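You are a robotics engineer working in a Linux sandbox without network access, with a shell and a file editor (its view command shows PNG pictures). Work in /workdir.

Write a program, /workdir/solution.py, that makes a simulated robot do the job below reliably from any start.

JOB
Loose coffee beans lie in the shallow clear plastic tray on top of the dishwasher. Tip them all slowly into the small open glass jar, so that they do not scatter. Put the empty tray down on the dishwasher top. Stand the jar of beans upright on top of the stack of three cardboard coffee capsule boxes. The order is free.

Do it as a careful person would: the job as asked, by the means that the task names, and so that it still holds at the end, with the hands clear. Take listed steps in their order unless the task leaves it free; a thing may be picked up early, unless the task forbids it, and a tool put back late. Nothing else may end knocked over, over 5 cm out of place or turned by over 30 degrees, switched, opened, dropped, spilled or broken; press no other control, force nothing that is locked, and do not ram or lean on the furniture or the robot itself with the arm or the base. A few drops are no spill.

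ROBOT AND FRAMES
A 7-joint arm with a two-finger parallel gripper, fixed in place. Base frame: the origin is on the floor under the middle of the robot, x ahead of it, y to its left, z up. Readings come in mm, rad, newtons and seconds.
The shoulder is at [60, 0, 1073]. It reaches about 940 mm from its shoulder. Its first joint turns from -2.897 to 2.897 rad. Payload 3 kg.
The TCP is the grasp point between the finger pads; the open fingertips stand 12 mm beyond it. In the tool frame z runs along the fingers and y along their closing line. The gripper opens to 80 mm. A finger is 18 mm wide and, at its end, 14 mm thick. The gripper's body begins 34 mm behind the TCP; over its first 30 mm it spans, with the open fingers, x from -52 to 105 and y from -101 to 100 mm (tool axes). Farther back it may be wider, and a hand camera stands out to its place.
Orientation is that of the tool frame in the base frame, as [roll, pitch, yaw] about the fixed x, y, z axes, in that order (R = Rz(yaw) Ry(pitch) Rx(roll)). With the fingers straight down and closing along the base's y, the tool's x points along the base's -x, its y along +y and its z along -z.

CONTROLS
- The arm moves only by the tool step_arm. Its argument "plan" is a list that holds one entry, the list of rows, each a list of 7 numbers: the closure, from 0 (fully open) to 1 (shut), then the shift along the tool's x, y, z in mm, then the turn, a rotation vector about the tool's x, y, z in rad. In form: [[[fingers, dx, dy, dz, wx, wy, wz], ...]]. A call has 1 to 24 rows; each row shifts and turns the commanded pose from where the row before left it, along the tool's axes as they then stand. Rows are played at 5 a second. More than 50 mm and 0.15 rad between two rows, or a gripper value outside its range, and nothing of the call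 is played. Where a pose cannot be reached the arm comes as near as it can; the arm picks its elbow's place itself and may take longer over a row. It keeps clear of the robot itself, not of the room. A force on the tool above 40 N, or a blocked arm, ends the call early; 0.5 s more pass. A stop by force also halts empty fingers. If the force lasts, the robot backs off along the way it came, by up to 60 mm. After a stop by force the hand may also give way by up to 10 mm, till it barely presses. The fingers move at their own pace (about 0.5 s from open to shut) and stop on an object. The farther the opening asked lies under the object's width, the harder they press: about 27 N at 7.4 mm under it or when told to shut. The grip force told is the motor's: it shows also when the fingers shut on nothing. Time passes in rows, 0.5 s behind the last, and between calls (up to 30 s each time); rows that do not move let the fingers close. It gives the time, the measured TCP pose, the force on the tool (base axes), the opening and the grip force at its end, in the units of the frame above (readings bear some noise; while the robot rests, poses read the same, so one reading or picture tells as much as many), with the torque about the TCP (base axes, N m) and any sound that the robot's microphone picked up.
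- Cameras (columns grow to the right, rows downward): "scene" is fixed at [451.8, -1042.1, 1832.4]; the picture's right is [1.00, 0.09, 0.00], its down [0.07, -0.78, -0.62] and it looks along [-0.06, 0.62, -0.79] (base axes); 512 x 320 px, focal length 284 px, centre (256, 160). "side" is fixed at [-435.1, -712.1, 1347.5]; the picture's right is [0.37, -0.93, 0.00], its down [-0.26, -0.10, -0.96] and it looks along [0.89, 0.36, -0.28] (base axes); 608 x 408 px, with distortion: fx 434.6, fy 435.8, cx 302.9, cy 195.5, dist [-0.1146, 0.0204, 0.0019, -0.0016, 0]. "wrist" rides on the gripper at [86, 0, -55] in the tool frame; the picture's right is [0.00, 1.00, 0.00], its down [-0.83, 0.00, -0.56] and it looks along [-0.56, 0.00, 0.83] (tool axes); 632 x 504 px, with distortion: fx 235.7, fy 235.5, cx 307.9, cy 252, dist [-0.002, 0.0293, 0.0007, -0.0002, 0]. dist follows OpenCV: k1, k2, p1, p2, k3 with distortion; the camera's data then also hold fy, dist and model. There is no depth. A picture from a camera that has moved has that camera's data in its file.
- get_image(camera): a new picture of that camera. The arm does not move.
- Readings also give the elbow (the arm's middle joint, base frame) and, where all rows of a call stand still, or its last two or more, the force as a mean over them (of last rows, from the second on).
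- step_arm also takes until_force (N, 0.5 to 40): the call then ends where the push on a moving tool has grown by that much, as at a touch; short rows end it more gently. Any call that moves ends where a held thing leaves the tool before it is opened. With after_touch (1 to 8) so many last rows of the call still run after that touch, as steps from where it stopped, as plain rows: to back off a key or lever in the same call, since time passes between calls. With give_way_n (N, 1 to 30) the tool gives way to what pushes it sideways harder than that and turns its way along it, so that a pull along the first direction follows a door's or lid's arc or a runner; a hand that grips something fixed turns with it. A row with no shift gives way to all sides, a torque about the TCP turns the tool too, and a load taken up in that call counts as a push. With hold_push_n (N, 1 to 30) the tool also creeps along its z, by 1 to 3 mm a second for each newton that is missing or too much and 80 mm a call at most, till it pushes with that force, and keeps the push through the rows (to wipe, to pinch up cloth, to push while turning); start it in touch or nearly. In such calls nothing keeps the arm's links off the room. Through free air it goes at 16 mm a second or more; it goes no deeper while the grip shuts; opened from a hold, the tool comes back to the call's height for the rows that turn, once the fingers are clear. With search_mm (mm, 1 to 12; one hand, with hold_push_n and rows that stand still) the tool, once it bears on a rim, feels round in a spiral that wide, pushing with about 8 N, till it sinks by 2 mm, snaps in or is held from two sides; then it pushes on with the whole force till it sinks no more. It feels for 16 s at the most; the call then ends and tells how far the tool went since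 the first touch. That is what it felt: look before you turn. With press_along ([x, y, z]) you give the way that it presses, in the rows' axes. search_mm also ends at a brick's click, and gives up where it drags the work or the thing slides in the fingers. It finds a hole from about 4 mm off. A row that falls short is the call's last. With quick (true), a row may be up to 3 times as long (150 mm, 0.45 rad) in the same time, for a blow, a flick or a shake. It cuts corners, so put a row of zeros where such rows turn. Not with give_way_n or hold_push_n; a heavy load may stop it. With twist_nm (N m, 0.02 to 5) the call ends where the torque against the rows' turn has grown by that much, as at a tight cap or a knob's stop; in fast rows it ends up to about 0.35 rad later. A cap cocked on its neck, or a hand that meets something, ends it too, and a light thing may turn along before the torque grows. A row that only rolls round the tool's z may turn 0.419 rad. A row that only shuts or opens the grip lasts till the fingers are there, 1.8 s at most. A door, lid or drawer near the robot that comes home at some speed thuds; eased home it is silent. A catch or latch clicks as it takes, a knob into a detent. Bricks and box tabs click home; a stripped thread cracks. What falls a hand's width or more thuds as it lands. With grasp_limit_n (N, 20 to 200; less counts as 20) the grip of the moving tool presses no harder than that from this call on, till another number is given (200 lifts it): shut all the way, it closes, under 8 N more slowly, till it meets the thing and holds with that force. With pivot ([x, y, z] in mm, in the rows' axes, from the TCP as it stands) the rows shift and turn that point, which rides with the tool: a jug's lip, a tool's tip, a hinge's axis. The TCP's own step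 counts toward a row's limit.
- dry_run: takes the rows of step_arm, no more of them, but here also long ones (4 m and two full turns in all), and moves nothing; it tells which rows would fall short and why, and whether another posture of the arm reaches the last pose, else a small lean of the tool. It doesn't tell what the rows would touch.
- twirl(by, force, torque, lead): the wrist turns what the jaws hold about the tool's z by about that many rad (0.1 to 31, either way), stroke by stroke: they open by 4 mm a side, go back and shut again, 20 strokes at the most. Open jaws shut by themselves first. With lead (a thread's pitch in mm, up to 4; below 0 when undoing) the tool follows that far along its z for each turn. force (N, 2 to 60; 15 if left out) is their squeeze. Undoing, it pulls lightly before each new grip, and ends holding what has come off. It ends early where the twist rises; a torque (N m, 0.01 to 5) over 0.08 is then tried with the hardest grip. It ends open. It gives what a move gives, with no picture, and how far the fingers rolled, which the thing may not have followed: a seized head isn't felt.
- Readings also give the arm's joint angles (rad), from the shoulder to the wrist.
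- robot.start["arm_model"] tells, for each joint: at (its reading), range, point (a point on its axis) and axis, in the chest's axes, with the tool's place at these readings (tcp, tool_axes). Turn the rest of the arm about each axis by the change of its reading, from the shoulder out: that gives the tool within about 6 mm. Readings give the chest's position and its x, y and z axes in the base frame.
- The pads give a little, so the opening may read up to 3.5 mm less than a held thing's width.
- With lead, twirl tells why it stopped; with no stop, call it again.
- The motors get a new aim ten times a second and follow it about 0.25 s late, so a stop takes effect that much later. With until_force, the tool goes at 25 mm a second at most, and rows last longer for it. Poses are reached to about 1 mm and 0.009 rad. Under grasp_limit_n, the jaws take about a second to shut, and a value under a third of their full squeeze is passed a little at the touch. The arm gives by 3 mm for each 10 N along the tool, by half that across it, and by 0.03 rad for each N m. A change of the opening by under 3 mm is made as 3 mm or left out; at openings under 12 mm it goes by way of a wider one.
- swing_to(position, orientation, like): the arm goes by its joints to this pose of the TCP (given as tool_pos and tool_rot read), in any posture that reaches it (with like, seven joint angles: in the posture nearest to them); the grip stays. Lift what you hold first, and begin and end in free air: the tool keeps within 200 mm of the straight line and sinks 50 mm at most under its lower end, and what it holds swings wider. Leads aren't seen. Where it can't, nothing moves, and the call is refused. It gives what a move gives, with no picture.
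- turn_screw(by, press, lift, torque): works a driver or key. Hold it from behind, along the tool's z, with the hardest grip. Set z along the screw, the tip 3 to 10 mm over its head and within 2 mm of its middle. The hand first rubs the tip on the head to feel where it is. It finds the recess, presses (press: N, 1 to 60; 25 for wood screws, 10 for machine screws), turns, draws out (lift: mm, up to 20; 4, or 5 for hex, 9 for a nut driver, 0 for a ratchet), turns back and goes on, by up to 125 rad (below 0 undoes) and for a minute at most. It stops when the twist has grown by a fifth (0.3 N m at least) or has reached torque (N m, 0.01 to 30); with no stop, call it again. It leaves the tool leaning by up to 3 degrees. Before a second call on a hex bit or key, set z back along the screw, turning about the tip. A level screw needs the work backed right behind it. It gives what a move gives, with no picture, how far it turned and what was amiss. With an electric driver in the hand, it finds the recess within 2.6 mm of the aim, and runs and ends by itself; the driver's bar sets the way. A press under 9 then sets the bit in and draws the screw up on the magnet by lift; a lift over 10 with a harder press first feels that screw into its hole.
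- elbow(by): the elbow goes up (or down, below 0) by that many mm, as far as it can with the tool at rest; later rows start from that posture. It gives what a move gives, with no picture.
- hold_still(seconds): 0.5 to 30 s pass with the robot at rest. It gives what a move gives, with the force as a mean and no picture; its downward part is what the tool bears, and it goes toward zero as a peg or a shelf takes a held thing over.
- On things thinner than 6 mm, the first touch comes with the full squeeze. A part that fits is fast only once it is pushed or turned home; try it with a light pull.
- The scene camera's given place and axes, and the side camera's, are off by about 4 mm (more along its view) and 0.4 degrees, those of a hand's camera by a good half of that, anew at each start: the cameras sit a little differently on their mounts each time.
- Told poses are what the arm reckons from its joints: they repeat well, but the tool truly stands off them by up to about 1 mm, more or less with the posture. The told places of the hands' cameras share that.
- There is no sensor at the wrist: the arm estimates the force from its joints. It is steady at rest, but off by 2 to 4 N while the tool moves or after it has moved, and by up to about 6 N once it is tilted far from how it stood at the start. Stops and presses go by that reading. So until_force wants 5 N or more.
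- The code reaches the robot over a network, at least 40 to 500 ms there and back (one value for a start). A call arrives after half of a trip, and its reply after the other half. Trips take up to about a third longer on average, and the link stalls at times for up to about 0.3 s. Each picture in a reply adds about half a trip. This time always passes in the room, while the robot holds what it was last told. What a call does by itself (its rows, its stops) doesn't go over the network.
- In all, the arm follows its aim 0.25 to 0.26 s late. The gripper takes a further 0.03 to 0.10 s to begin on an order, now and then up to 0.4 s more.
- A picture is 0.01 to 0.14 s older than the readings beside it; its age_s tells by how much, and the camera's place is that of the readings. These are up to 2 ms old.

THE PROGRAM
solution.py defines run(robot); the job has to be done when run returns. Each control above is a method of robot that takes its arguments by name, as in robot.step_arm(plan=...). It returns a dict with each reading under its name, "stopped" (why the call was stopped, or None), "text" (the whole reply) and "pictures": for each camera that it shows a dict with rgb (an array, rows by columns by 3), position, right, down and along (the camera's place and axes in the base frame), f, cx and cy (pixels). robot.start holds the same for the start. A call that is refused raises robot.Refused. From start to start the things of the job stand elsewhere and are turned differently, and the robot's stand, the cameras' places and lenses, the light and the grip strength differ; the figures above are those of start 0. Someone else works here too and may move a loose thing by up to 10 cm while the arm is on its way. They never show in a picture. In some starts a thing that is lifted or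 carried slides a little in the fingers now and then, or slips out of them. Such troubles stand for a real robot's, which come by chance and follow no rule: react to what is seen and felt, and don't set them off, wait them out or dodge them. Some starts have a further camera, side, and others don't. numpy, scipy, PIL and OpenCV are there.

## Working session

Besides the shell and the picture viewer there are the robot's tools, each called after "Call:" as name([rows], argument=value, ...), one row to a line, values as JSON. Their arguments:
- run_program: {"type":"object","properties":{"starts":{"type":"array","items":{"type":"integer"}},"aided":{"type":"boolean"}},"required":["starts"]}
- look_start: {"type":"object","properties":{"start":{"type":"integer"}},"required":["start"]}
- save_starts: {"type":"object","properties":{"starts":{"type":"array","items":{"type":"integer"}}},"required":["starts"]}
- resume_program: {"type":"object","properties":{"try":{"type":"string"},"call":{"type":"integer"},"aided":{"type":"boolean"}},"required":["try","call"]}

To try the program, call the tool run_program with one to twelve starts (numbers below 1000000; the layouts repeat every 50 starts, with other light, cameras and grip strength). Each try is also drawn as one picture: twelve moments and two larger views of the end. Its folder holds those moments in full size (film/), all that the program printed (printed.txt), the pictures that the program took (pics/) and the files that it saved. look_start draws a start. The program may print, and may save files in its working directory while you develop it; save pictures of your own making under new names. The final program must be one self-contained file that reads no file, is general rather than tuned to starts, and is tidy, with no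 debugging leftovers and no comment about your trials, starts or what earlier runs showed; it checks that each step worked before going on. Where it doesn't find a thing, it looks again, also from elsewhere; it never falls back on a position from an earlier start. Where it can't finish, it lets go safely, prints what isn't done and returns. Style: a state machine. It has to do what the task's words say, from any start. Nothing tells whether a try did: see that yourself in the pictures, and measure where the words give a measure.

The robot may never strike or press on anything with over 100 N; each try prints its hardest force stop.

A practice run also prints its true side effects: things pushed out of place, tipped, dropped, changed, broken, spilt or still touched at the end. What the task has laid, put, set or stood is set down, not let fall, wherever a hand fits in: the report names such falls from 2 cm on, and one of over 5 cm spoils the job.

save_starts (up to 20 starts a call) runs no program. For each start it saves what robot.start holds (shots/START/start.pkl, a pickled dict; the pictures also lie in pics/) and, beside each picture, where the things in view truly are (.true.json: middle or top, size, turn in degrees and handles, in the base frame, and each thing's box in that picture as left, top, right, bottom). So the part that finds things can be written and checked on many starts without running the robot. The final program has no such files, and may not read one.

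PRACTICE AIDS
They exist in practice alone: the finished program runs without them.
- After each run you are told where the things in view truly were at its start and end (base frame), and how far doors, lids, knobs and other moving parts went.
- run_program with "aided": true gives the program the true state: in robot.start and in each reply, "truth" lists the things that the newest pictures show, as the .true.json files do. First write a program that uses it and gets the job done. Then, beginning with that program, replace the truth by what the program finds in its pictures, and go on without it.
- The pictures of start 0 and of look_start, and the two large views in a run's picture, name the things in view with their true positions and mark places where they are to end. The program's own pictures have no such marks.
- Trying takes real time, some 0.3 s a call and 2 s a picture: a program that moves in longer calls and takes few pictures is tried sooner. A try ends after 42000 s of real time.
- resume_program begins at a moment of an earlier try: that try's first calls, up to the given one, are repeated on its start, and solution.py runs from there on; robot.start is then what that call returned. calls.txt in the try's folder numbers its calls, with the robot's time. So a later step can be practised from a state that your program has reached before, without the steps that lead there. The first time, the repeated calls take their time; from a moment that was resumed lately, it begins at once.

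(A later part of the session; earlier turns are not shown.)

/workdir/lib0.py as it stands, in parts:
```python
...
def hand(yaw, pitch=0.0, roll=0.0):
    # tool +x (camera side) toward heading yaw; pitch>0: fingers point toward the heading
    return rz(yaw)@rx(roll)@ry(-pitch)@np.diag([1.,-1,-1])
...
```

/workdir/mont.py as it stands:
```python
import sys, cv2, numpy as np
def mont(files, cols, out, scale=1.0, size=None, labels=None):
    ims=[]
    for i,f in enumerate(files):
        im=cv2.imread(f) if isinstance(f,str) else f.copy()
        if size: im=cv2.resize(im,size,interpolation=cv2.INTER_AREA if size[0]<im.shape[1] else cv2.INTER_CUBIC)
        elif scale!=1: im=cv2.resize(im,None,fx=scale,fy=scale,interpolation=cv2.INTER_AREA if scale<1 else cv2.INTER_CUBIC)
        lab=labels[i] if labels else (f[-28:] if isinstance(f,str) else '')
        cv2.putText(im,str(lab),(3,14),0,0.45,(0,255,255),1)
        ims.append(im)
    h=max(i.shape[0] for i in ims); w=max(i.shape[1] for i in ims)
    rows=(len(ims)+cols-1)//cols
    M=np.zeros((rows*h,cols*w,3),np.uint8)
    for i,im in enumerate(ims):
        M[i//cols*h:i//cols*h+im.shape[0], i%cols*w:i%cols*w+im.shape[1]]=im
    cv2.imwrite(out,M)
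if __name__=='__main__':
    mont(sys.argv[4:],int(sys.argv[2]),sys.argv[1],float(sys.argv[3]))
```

View /workdir/v/a.png

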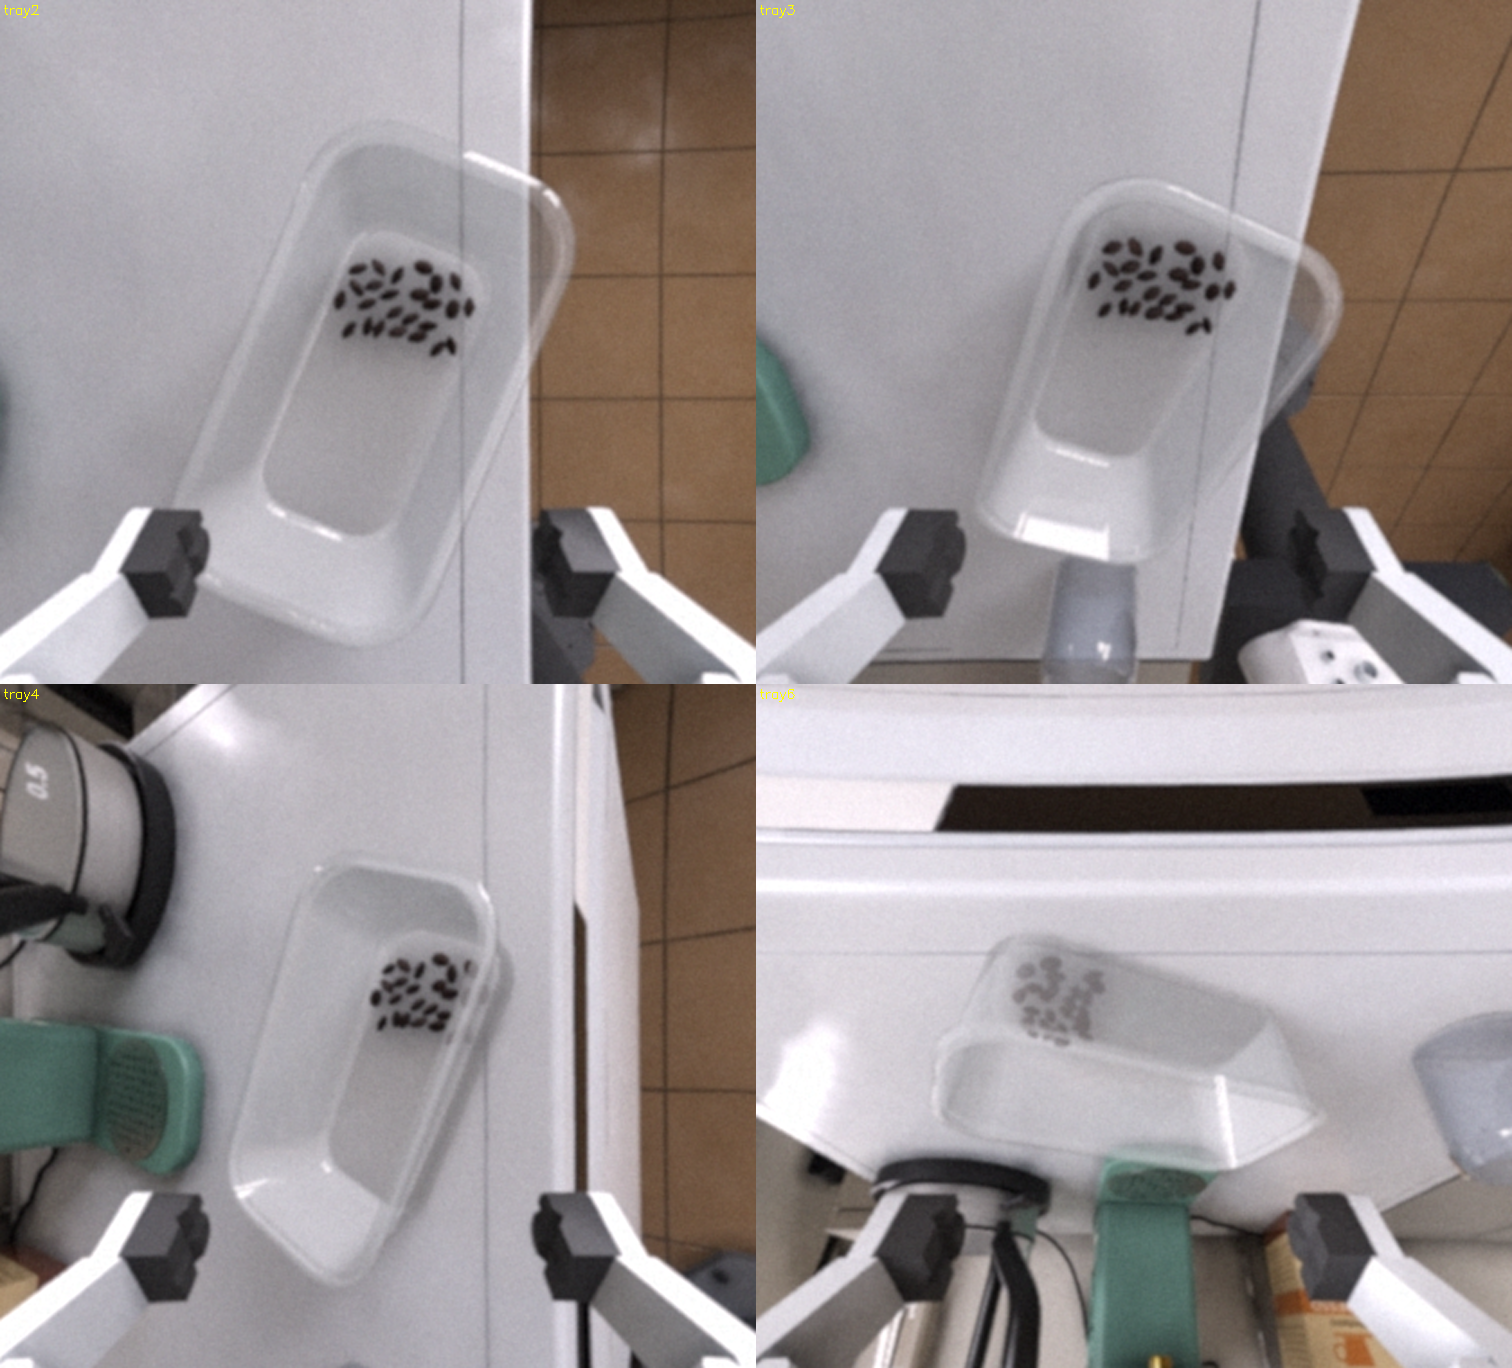

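View /workdir/v/b.png

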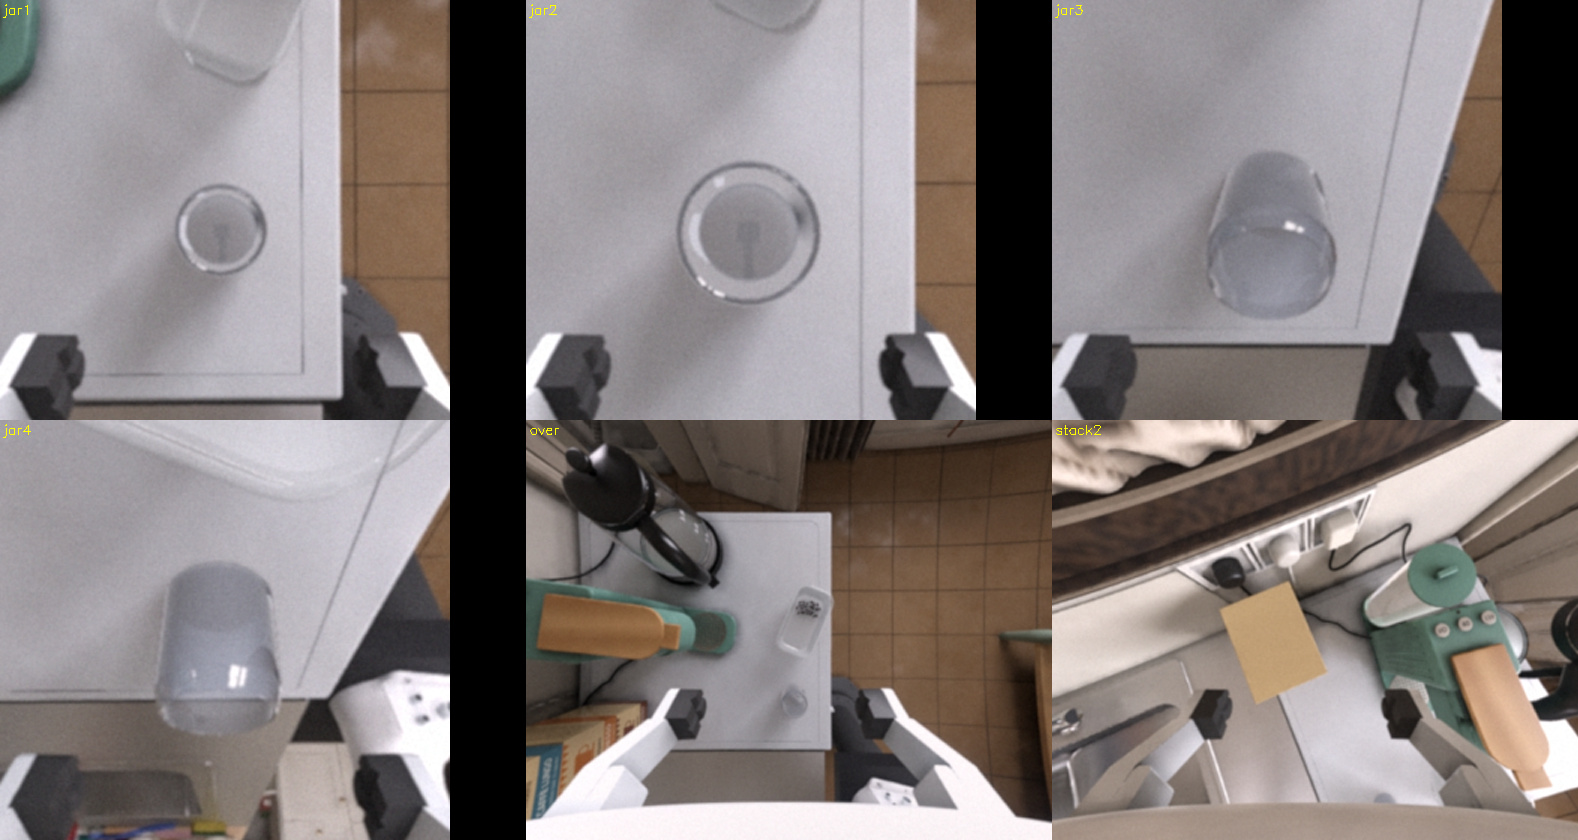

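View /workdir/v/c.png

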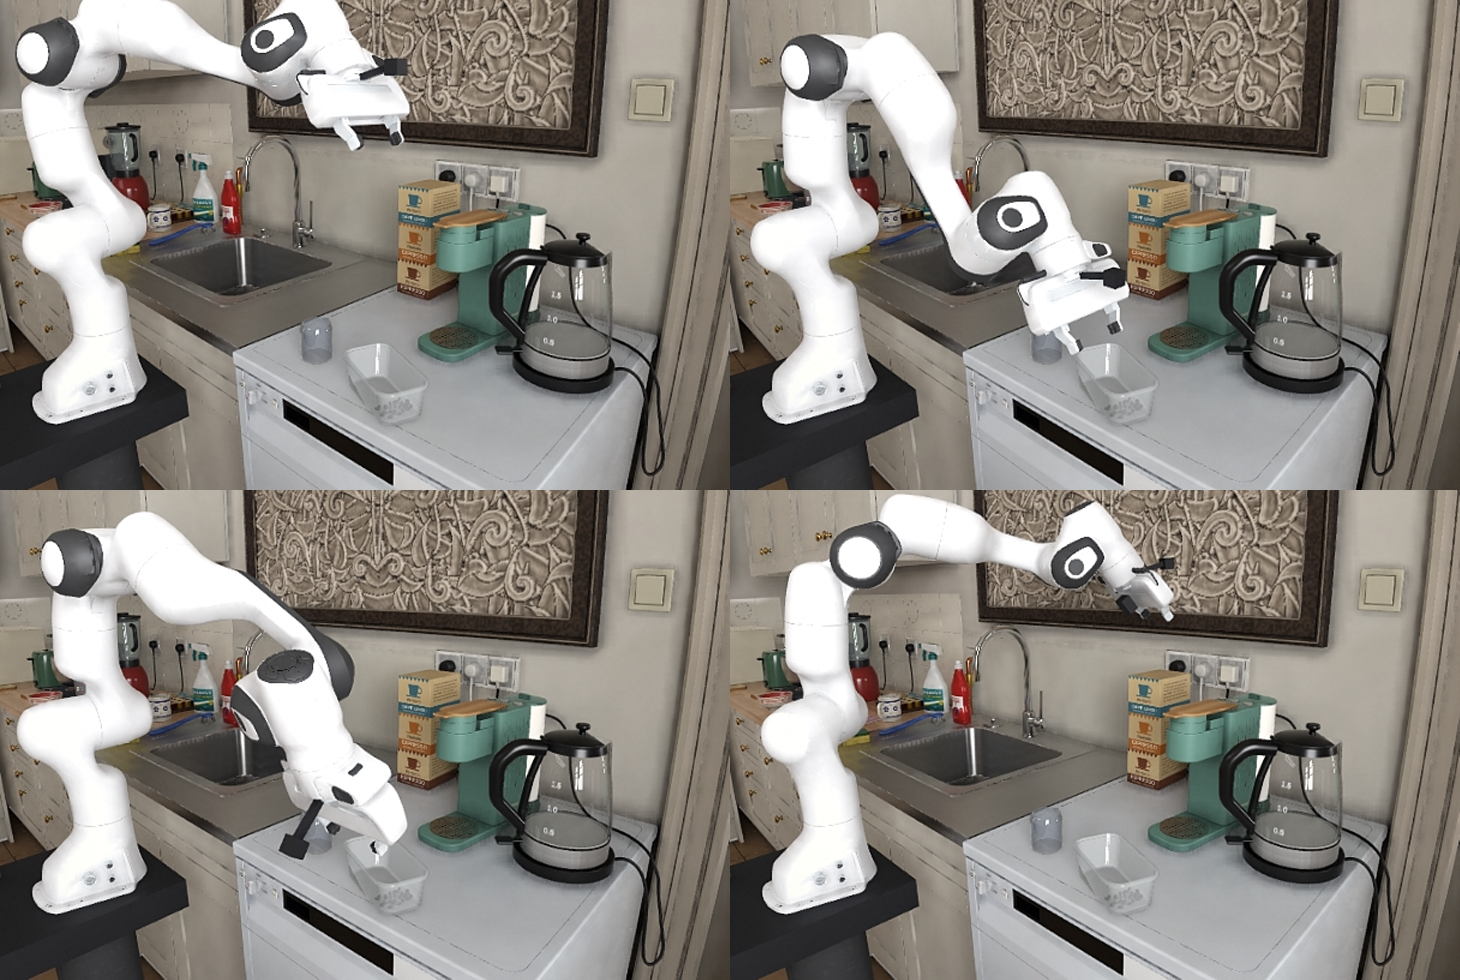

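```bash
cd /workdir; cat > vis0.py <<'E'
import numpy as np, cv2
def project(pic,P):
    d=np.asarray(P,float)-pic['position']
    z=d@pic['along']; zz=np.maximum(z,1e-3)
    x=d@pic['right']/zz; y=d@pic['down']/zz
    k=pic.get('dist')
    if k is not None:
        r2=np.minimum(x*x+y*y,6); g=1+k[0]*r2+k[1]*r2*r2+k[4]*r2**3
        x,y=x*g+2*k[2]*x*y+k[3]*(r2+2*x*x), y*g+k[2]*(r2+2*y*y)+2*k[3]*x*y
    return np.stack([pic['cx']+pic['f']*x,pic['cy']+pic.get('fy',pic['f'])*y],-1)-0.5*0
def rect(pic,c,yaw,z,hx,hy,res):
    xs=np.arange(-hx,hx+1e-6,res); ys=np.arange(hy,-hy-1e-6,-res)
    X,Y=np.meshgrid(xs,ys); co,si=np.cos(yaw),np.sin(yaw)
    P=np.stack([c[0]+co*X-si*Y,c[1]+si*X+co*Y,0*X+z],-1)
    uv=project(pic,P).astype(np.float32)
    return cv2.remap(pic['rgb'][...,::-1].copy(),uv[...,0],uv[...,1],cv2.INTER_CUBIC)
def stretch(im,lo=5,hi=99.5):
    a,b=np.percentile(im,[lo,hi]); return np.clip((im.astype(float)-a)/(b-a)*255,0,255).astype(np.uint8)
def ticks(im,hx,hy,res,step=10):
    im=im.copy()
    for x in range(-int(hx)//step*step,int(hx)+1,step):
        for y in range(-int(hy)//step*step,int(hy)+1,step):
            cv2.circle(im,(int(round((x+hx)/res)),int(round((hy-y)/res))),1,(0,0,255) if x and y else (255,0,0),-1)
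    return im
E
python3 - <<'E'
import pickle, cv2
from mont import mont
from vis0 import *
L=pickle.load(open('runs/005_start29/log.pkl','rb'))
d={l['name']:l['pic'] for l in L if l['cam']=='wrist'}
ims=[];lab=[]
def st(im): return np.clip((im.astype(float)-120)*2.4,0,255).astype(np.uint8)
for n,z in [('tray2',911),('tray2',851),('tray3',911),('tray1',911)]:
    ims.append(ticks(st(rect(d[n],(286,-561),np.radians(67),z,95,55,0.25)),95,55,0.25)); lab.append(f'{n} {z}')
mont(ims,2,'v/a.png',labels=lab)
ims=[];lab=[]
for n,z in [('jar2',920),('jar1',920),('jar3',920),('jar2',850)]:
    ims.append(ticks(st(rect(d[n],(310,-376),0,z,40,40,0.2)),40,40,0.2)); lab.append(f'{n} {z}')
# jar side profile
for n in ['jar4','jar3']:
    p=d[n]; v=p['position'][:2]-[310,-376]; v/=np.linalg.norm(v)
    s,zz=np.meshgrid(np.arange(-40,40.01,.2),np.arange(925,844.99,-.2))
    P=np.stack([310-v[1]*s,-376+v[0]*s,zz],-1); uv=project(p,P).astype(np.float32)
    ims.append(ticks(cv2.remap(p['rgb'][...,::-1].copy(),uv[...,0],uv[...,1],cv2.INTER_CUBIC),40,40,.2)); lab.append(n+str((p['position']-[310,-376,850]).round()))
mont(ims,3,'v/b.png',labels=lab)
E
```

```text
(no output)
```

View /workdir/v/a.png

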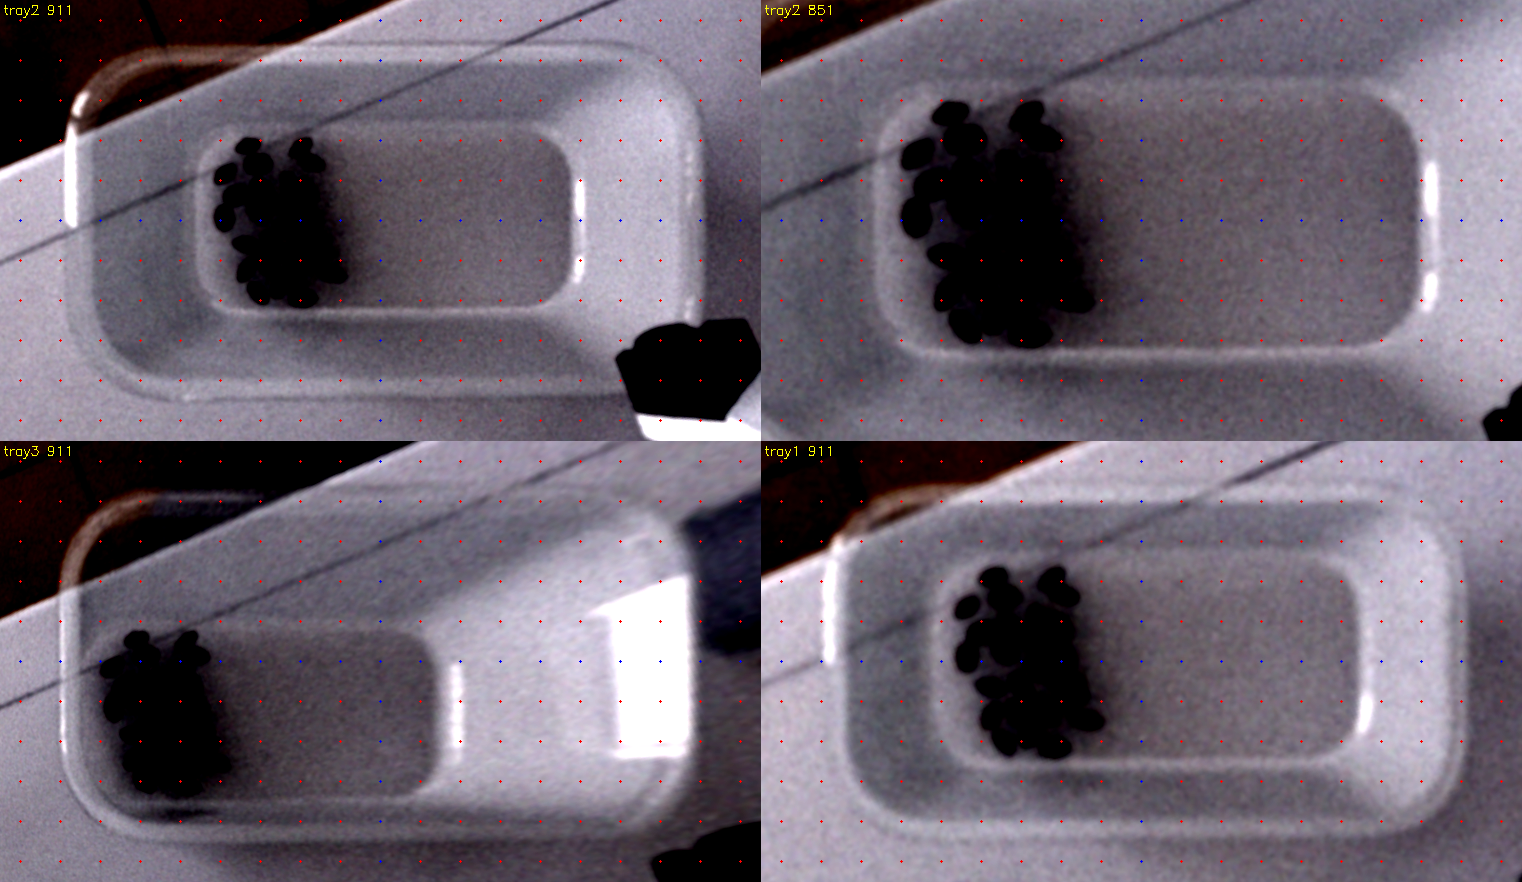

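View /workdir/v/b.png

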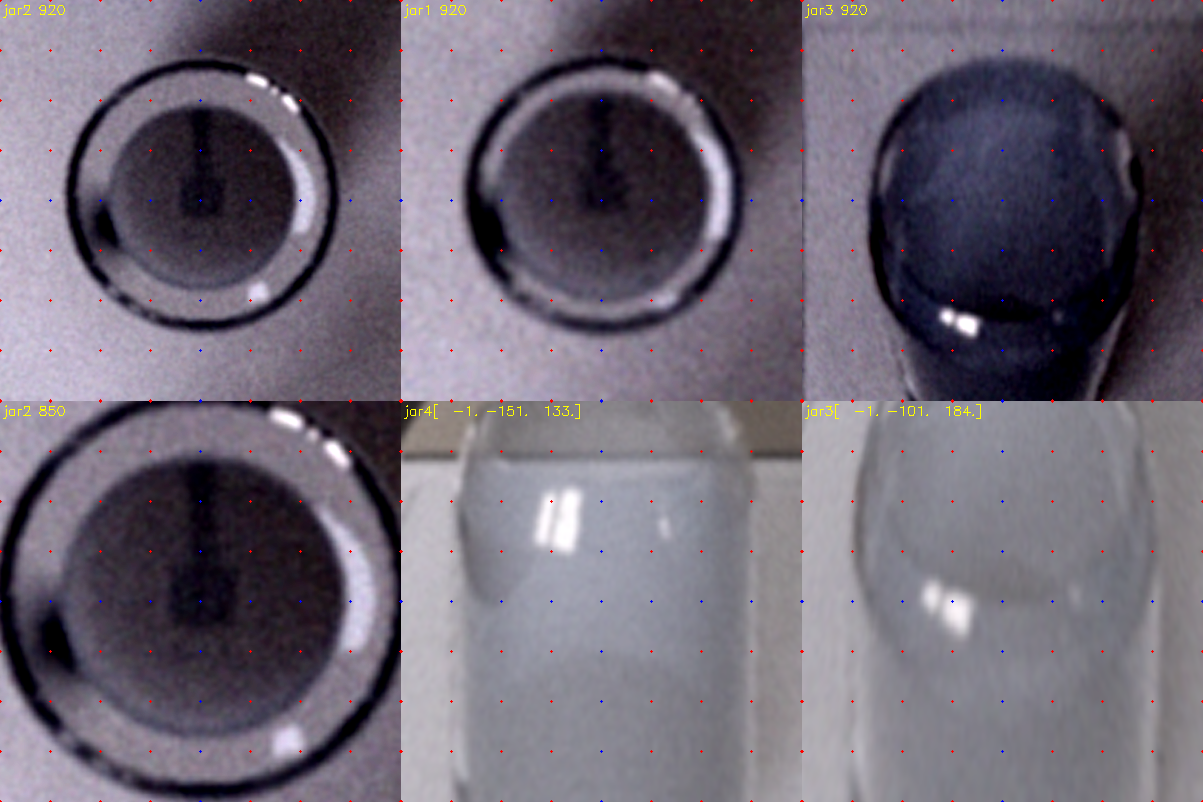

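```bash
cd /workdir
python3 - <<'E'
import pickle, cv2, json, glob
from mont import mont
from vis0 import *
L=pickle.load(open('runs/005_start29/log.pkl','rb'))
d={l['name']:l['pic'] for l in L if l['cam']=='wrist'}
ims=[ticks(rect(d['over'],(535,-540),0,850,400,400,1.1),400,400,1.1,50), ticks(rect(d['stack2'],(535,-540),0,1100,400,400,1.1),400,400,1.1,50)]
mont(ims,2,'v/a.png',labels=['850','1100'])
# median of rectified scene views over layouts to see whether appliances stay put
ims=[];lab=[]
for s in [0,1,6,7,10,11,13,17,20,25,32,45]:
    st=pickle.load(open(f'shots/{s}/start.pkl','rb'))
    T={t['name']:t for t in json.load(open(f'shots/{s}/pics/000_scene.true.json'))['things']}
    D=np.array(T['dishwasher top']['top']); yaw=np.radians(T['dishwasher top']['yaw']+90)
    c=D[:2]+200*np.array([np.cos(yaw),np.sin(yaw)])
    ims.append(ticks(rect(st['pictures']['scene'],c,yaw,850,400,400,2.2),400,400,2.2,100)); lab.append(s)
mont(ims,4,'v/b.png',labels=lab)
E
```

```text
(no output)
```

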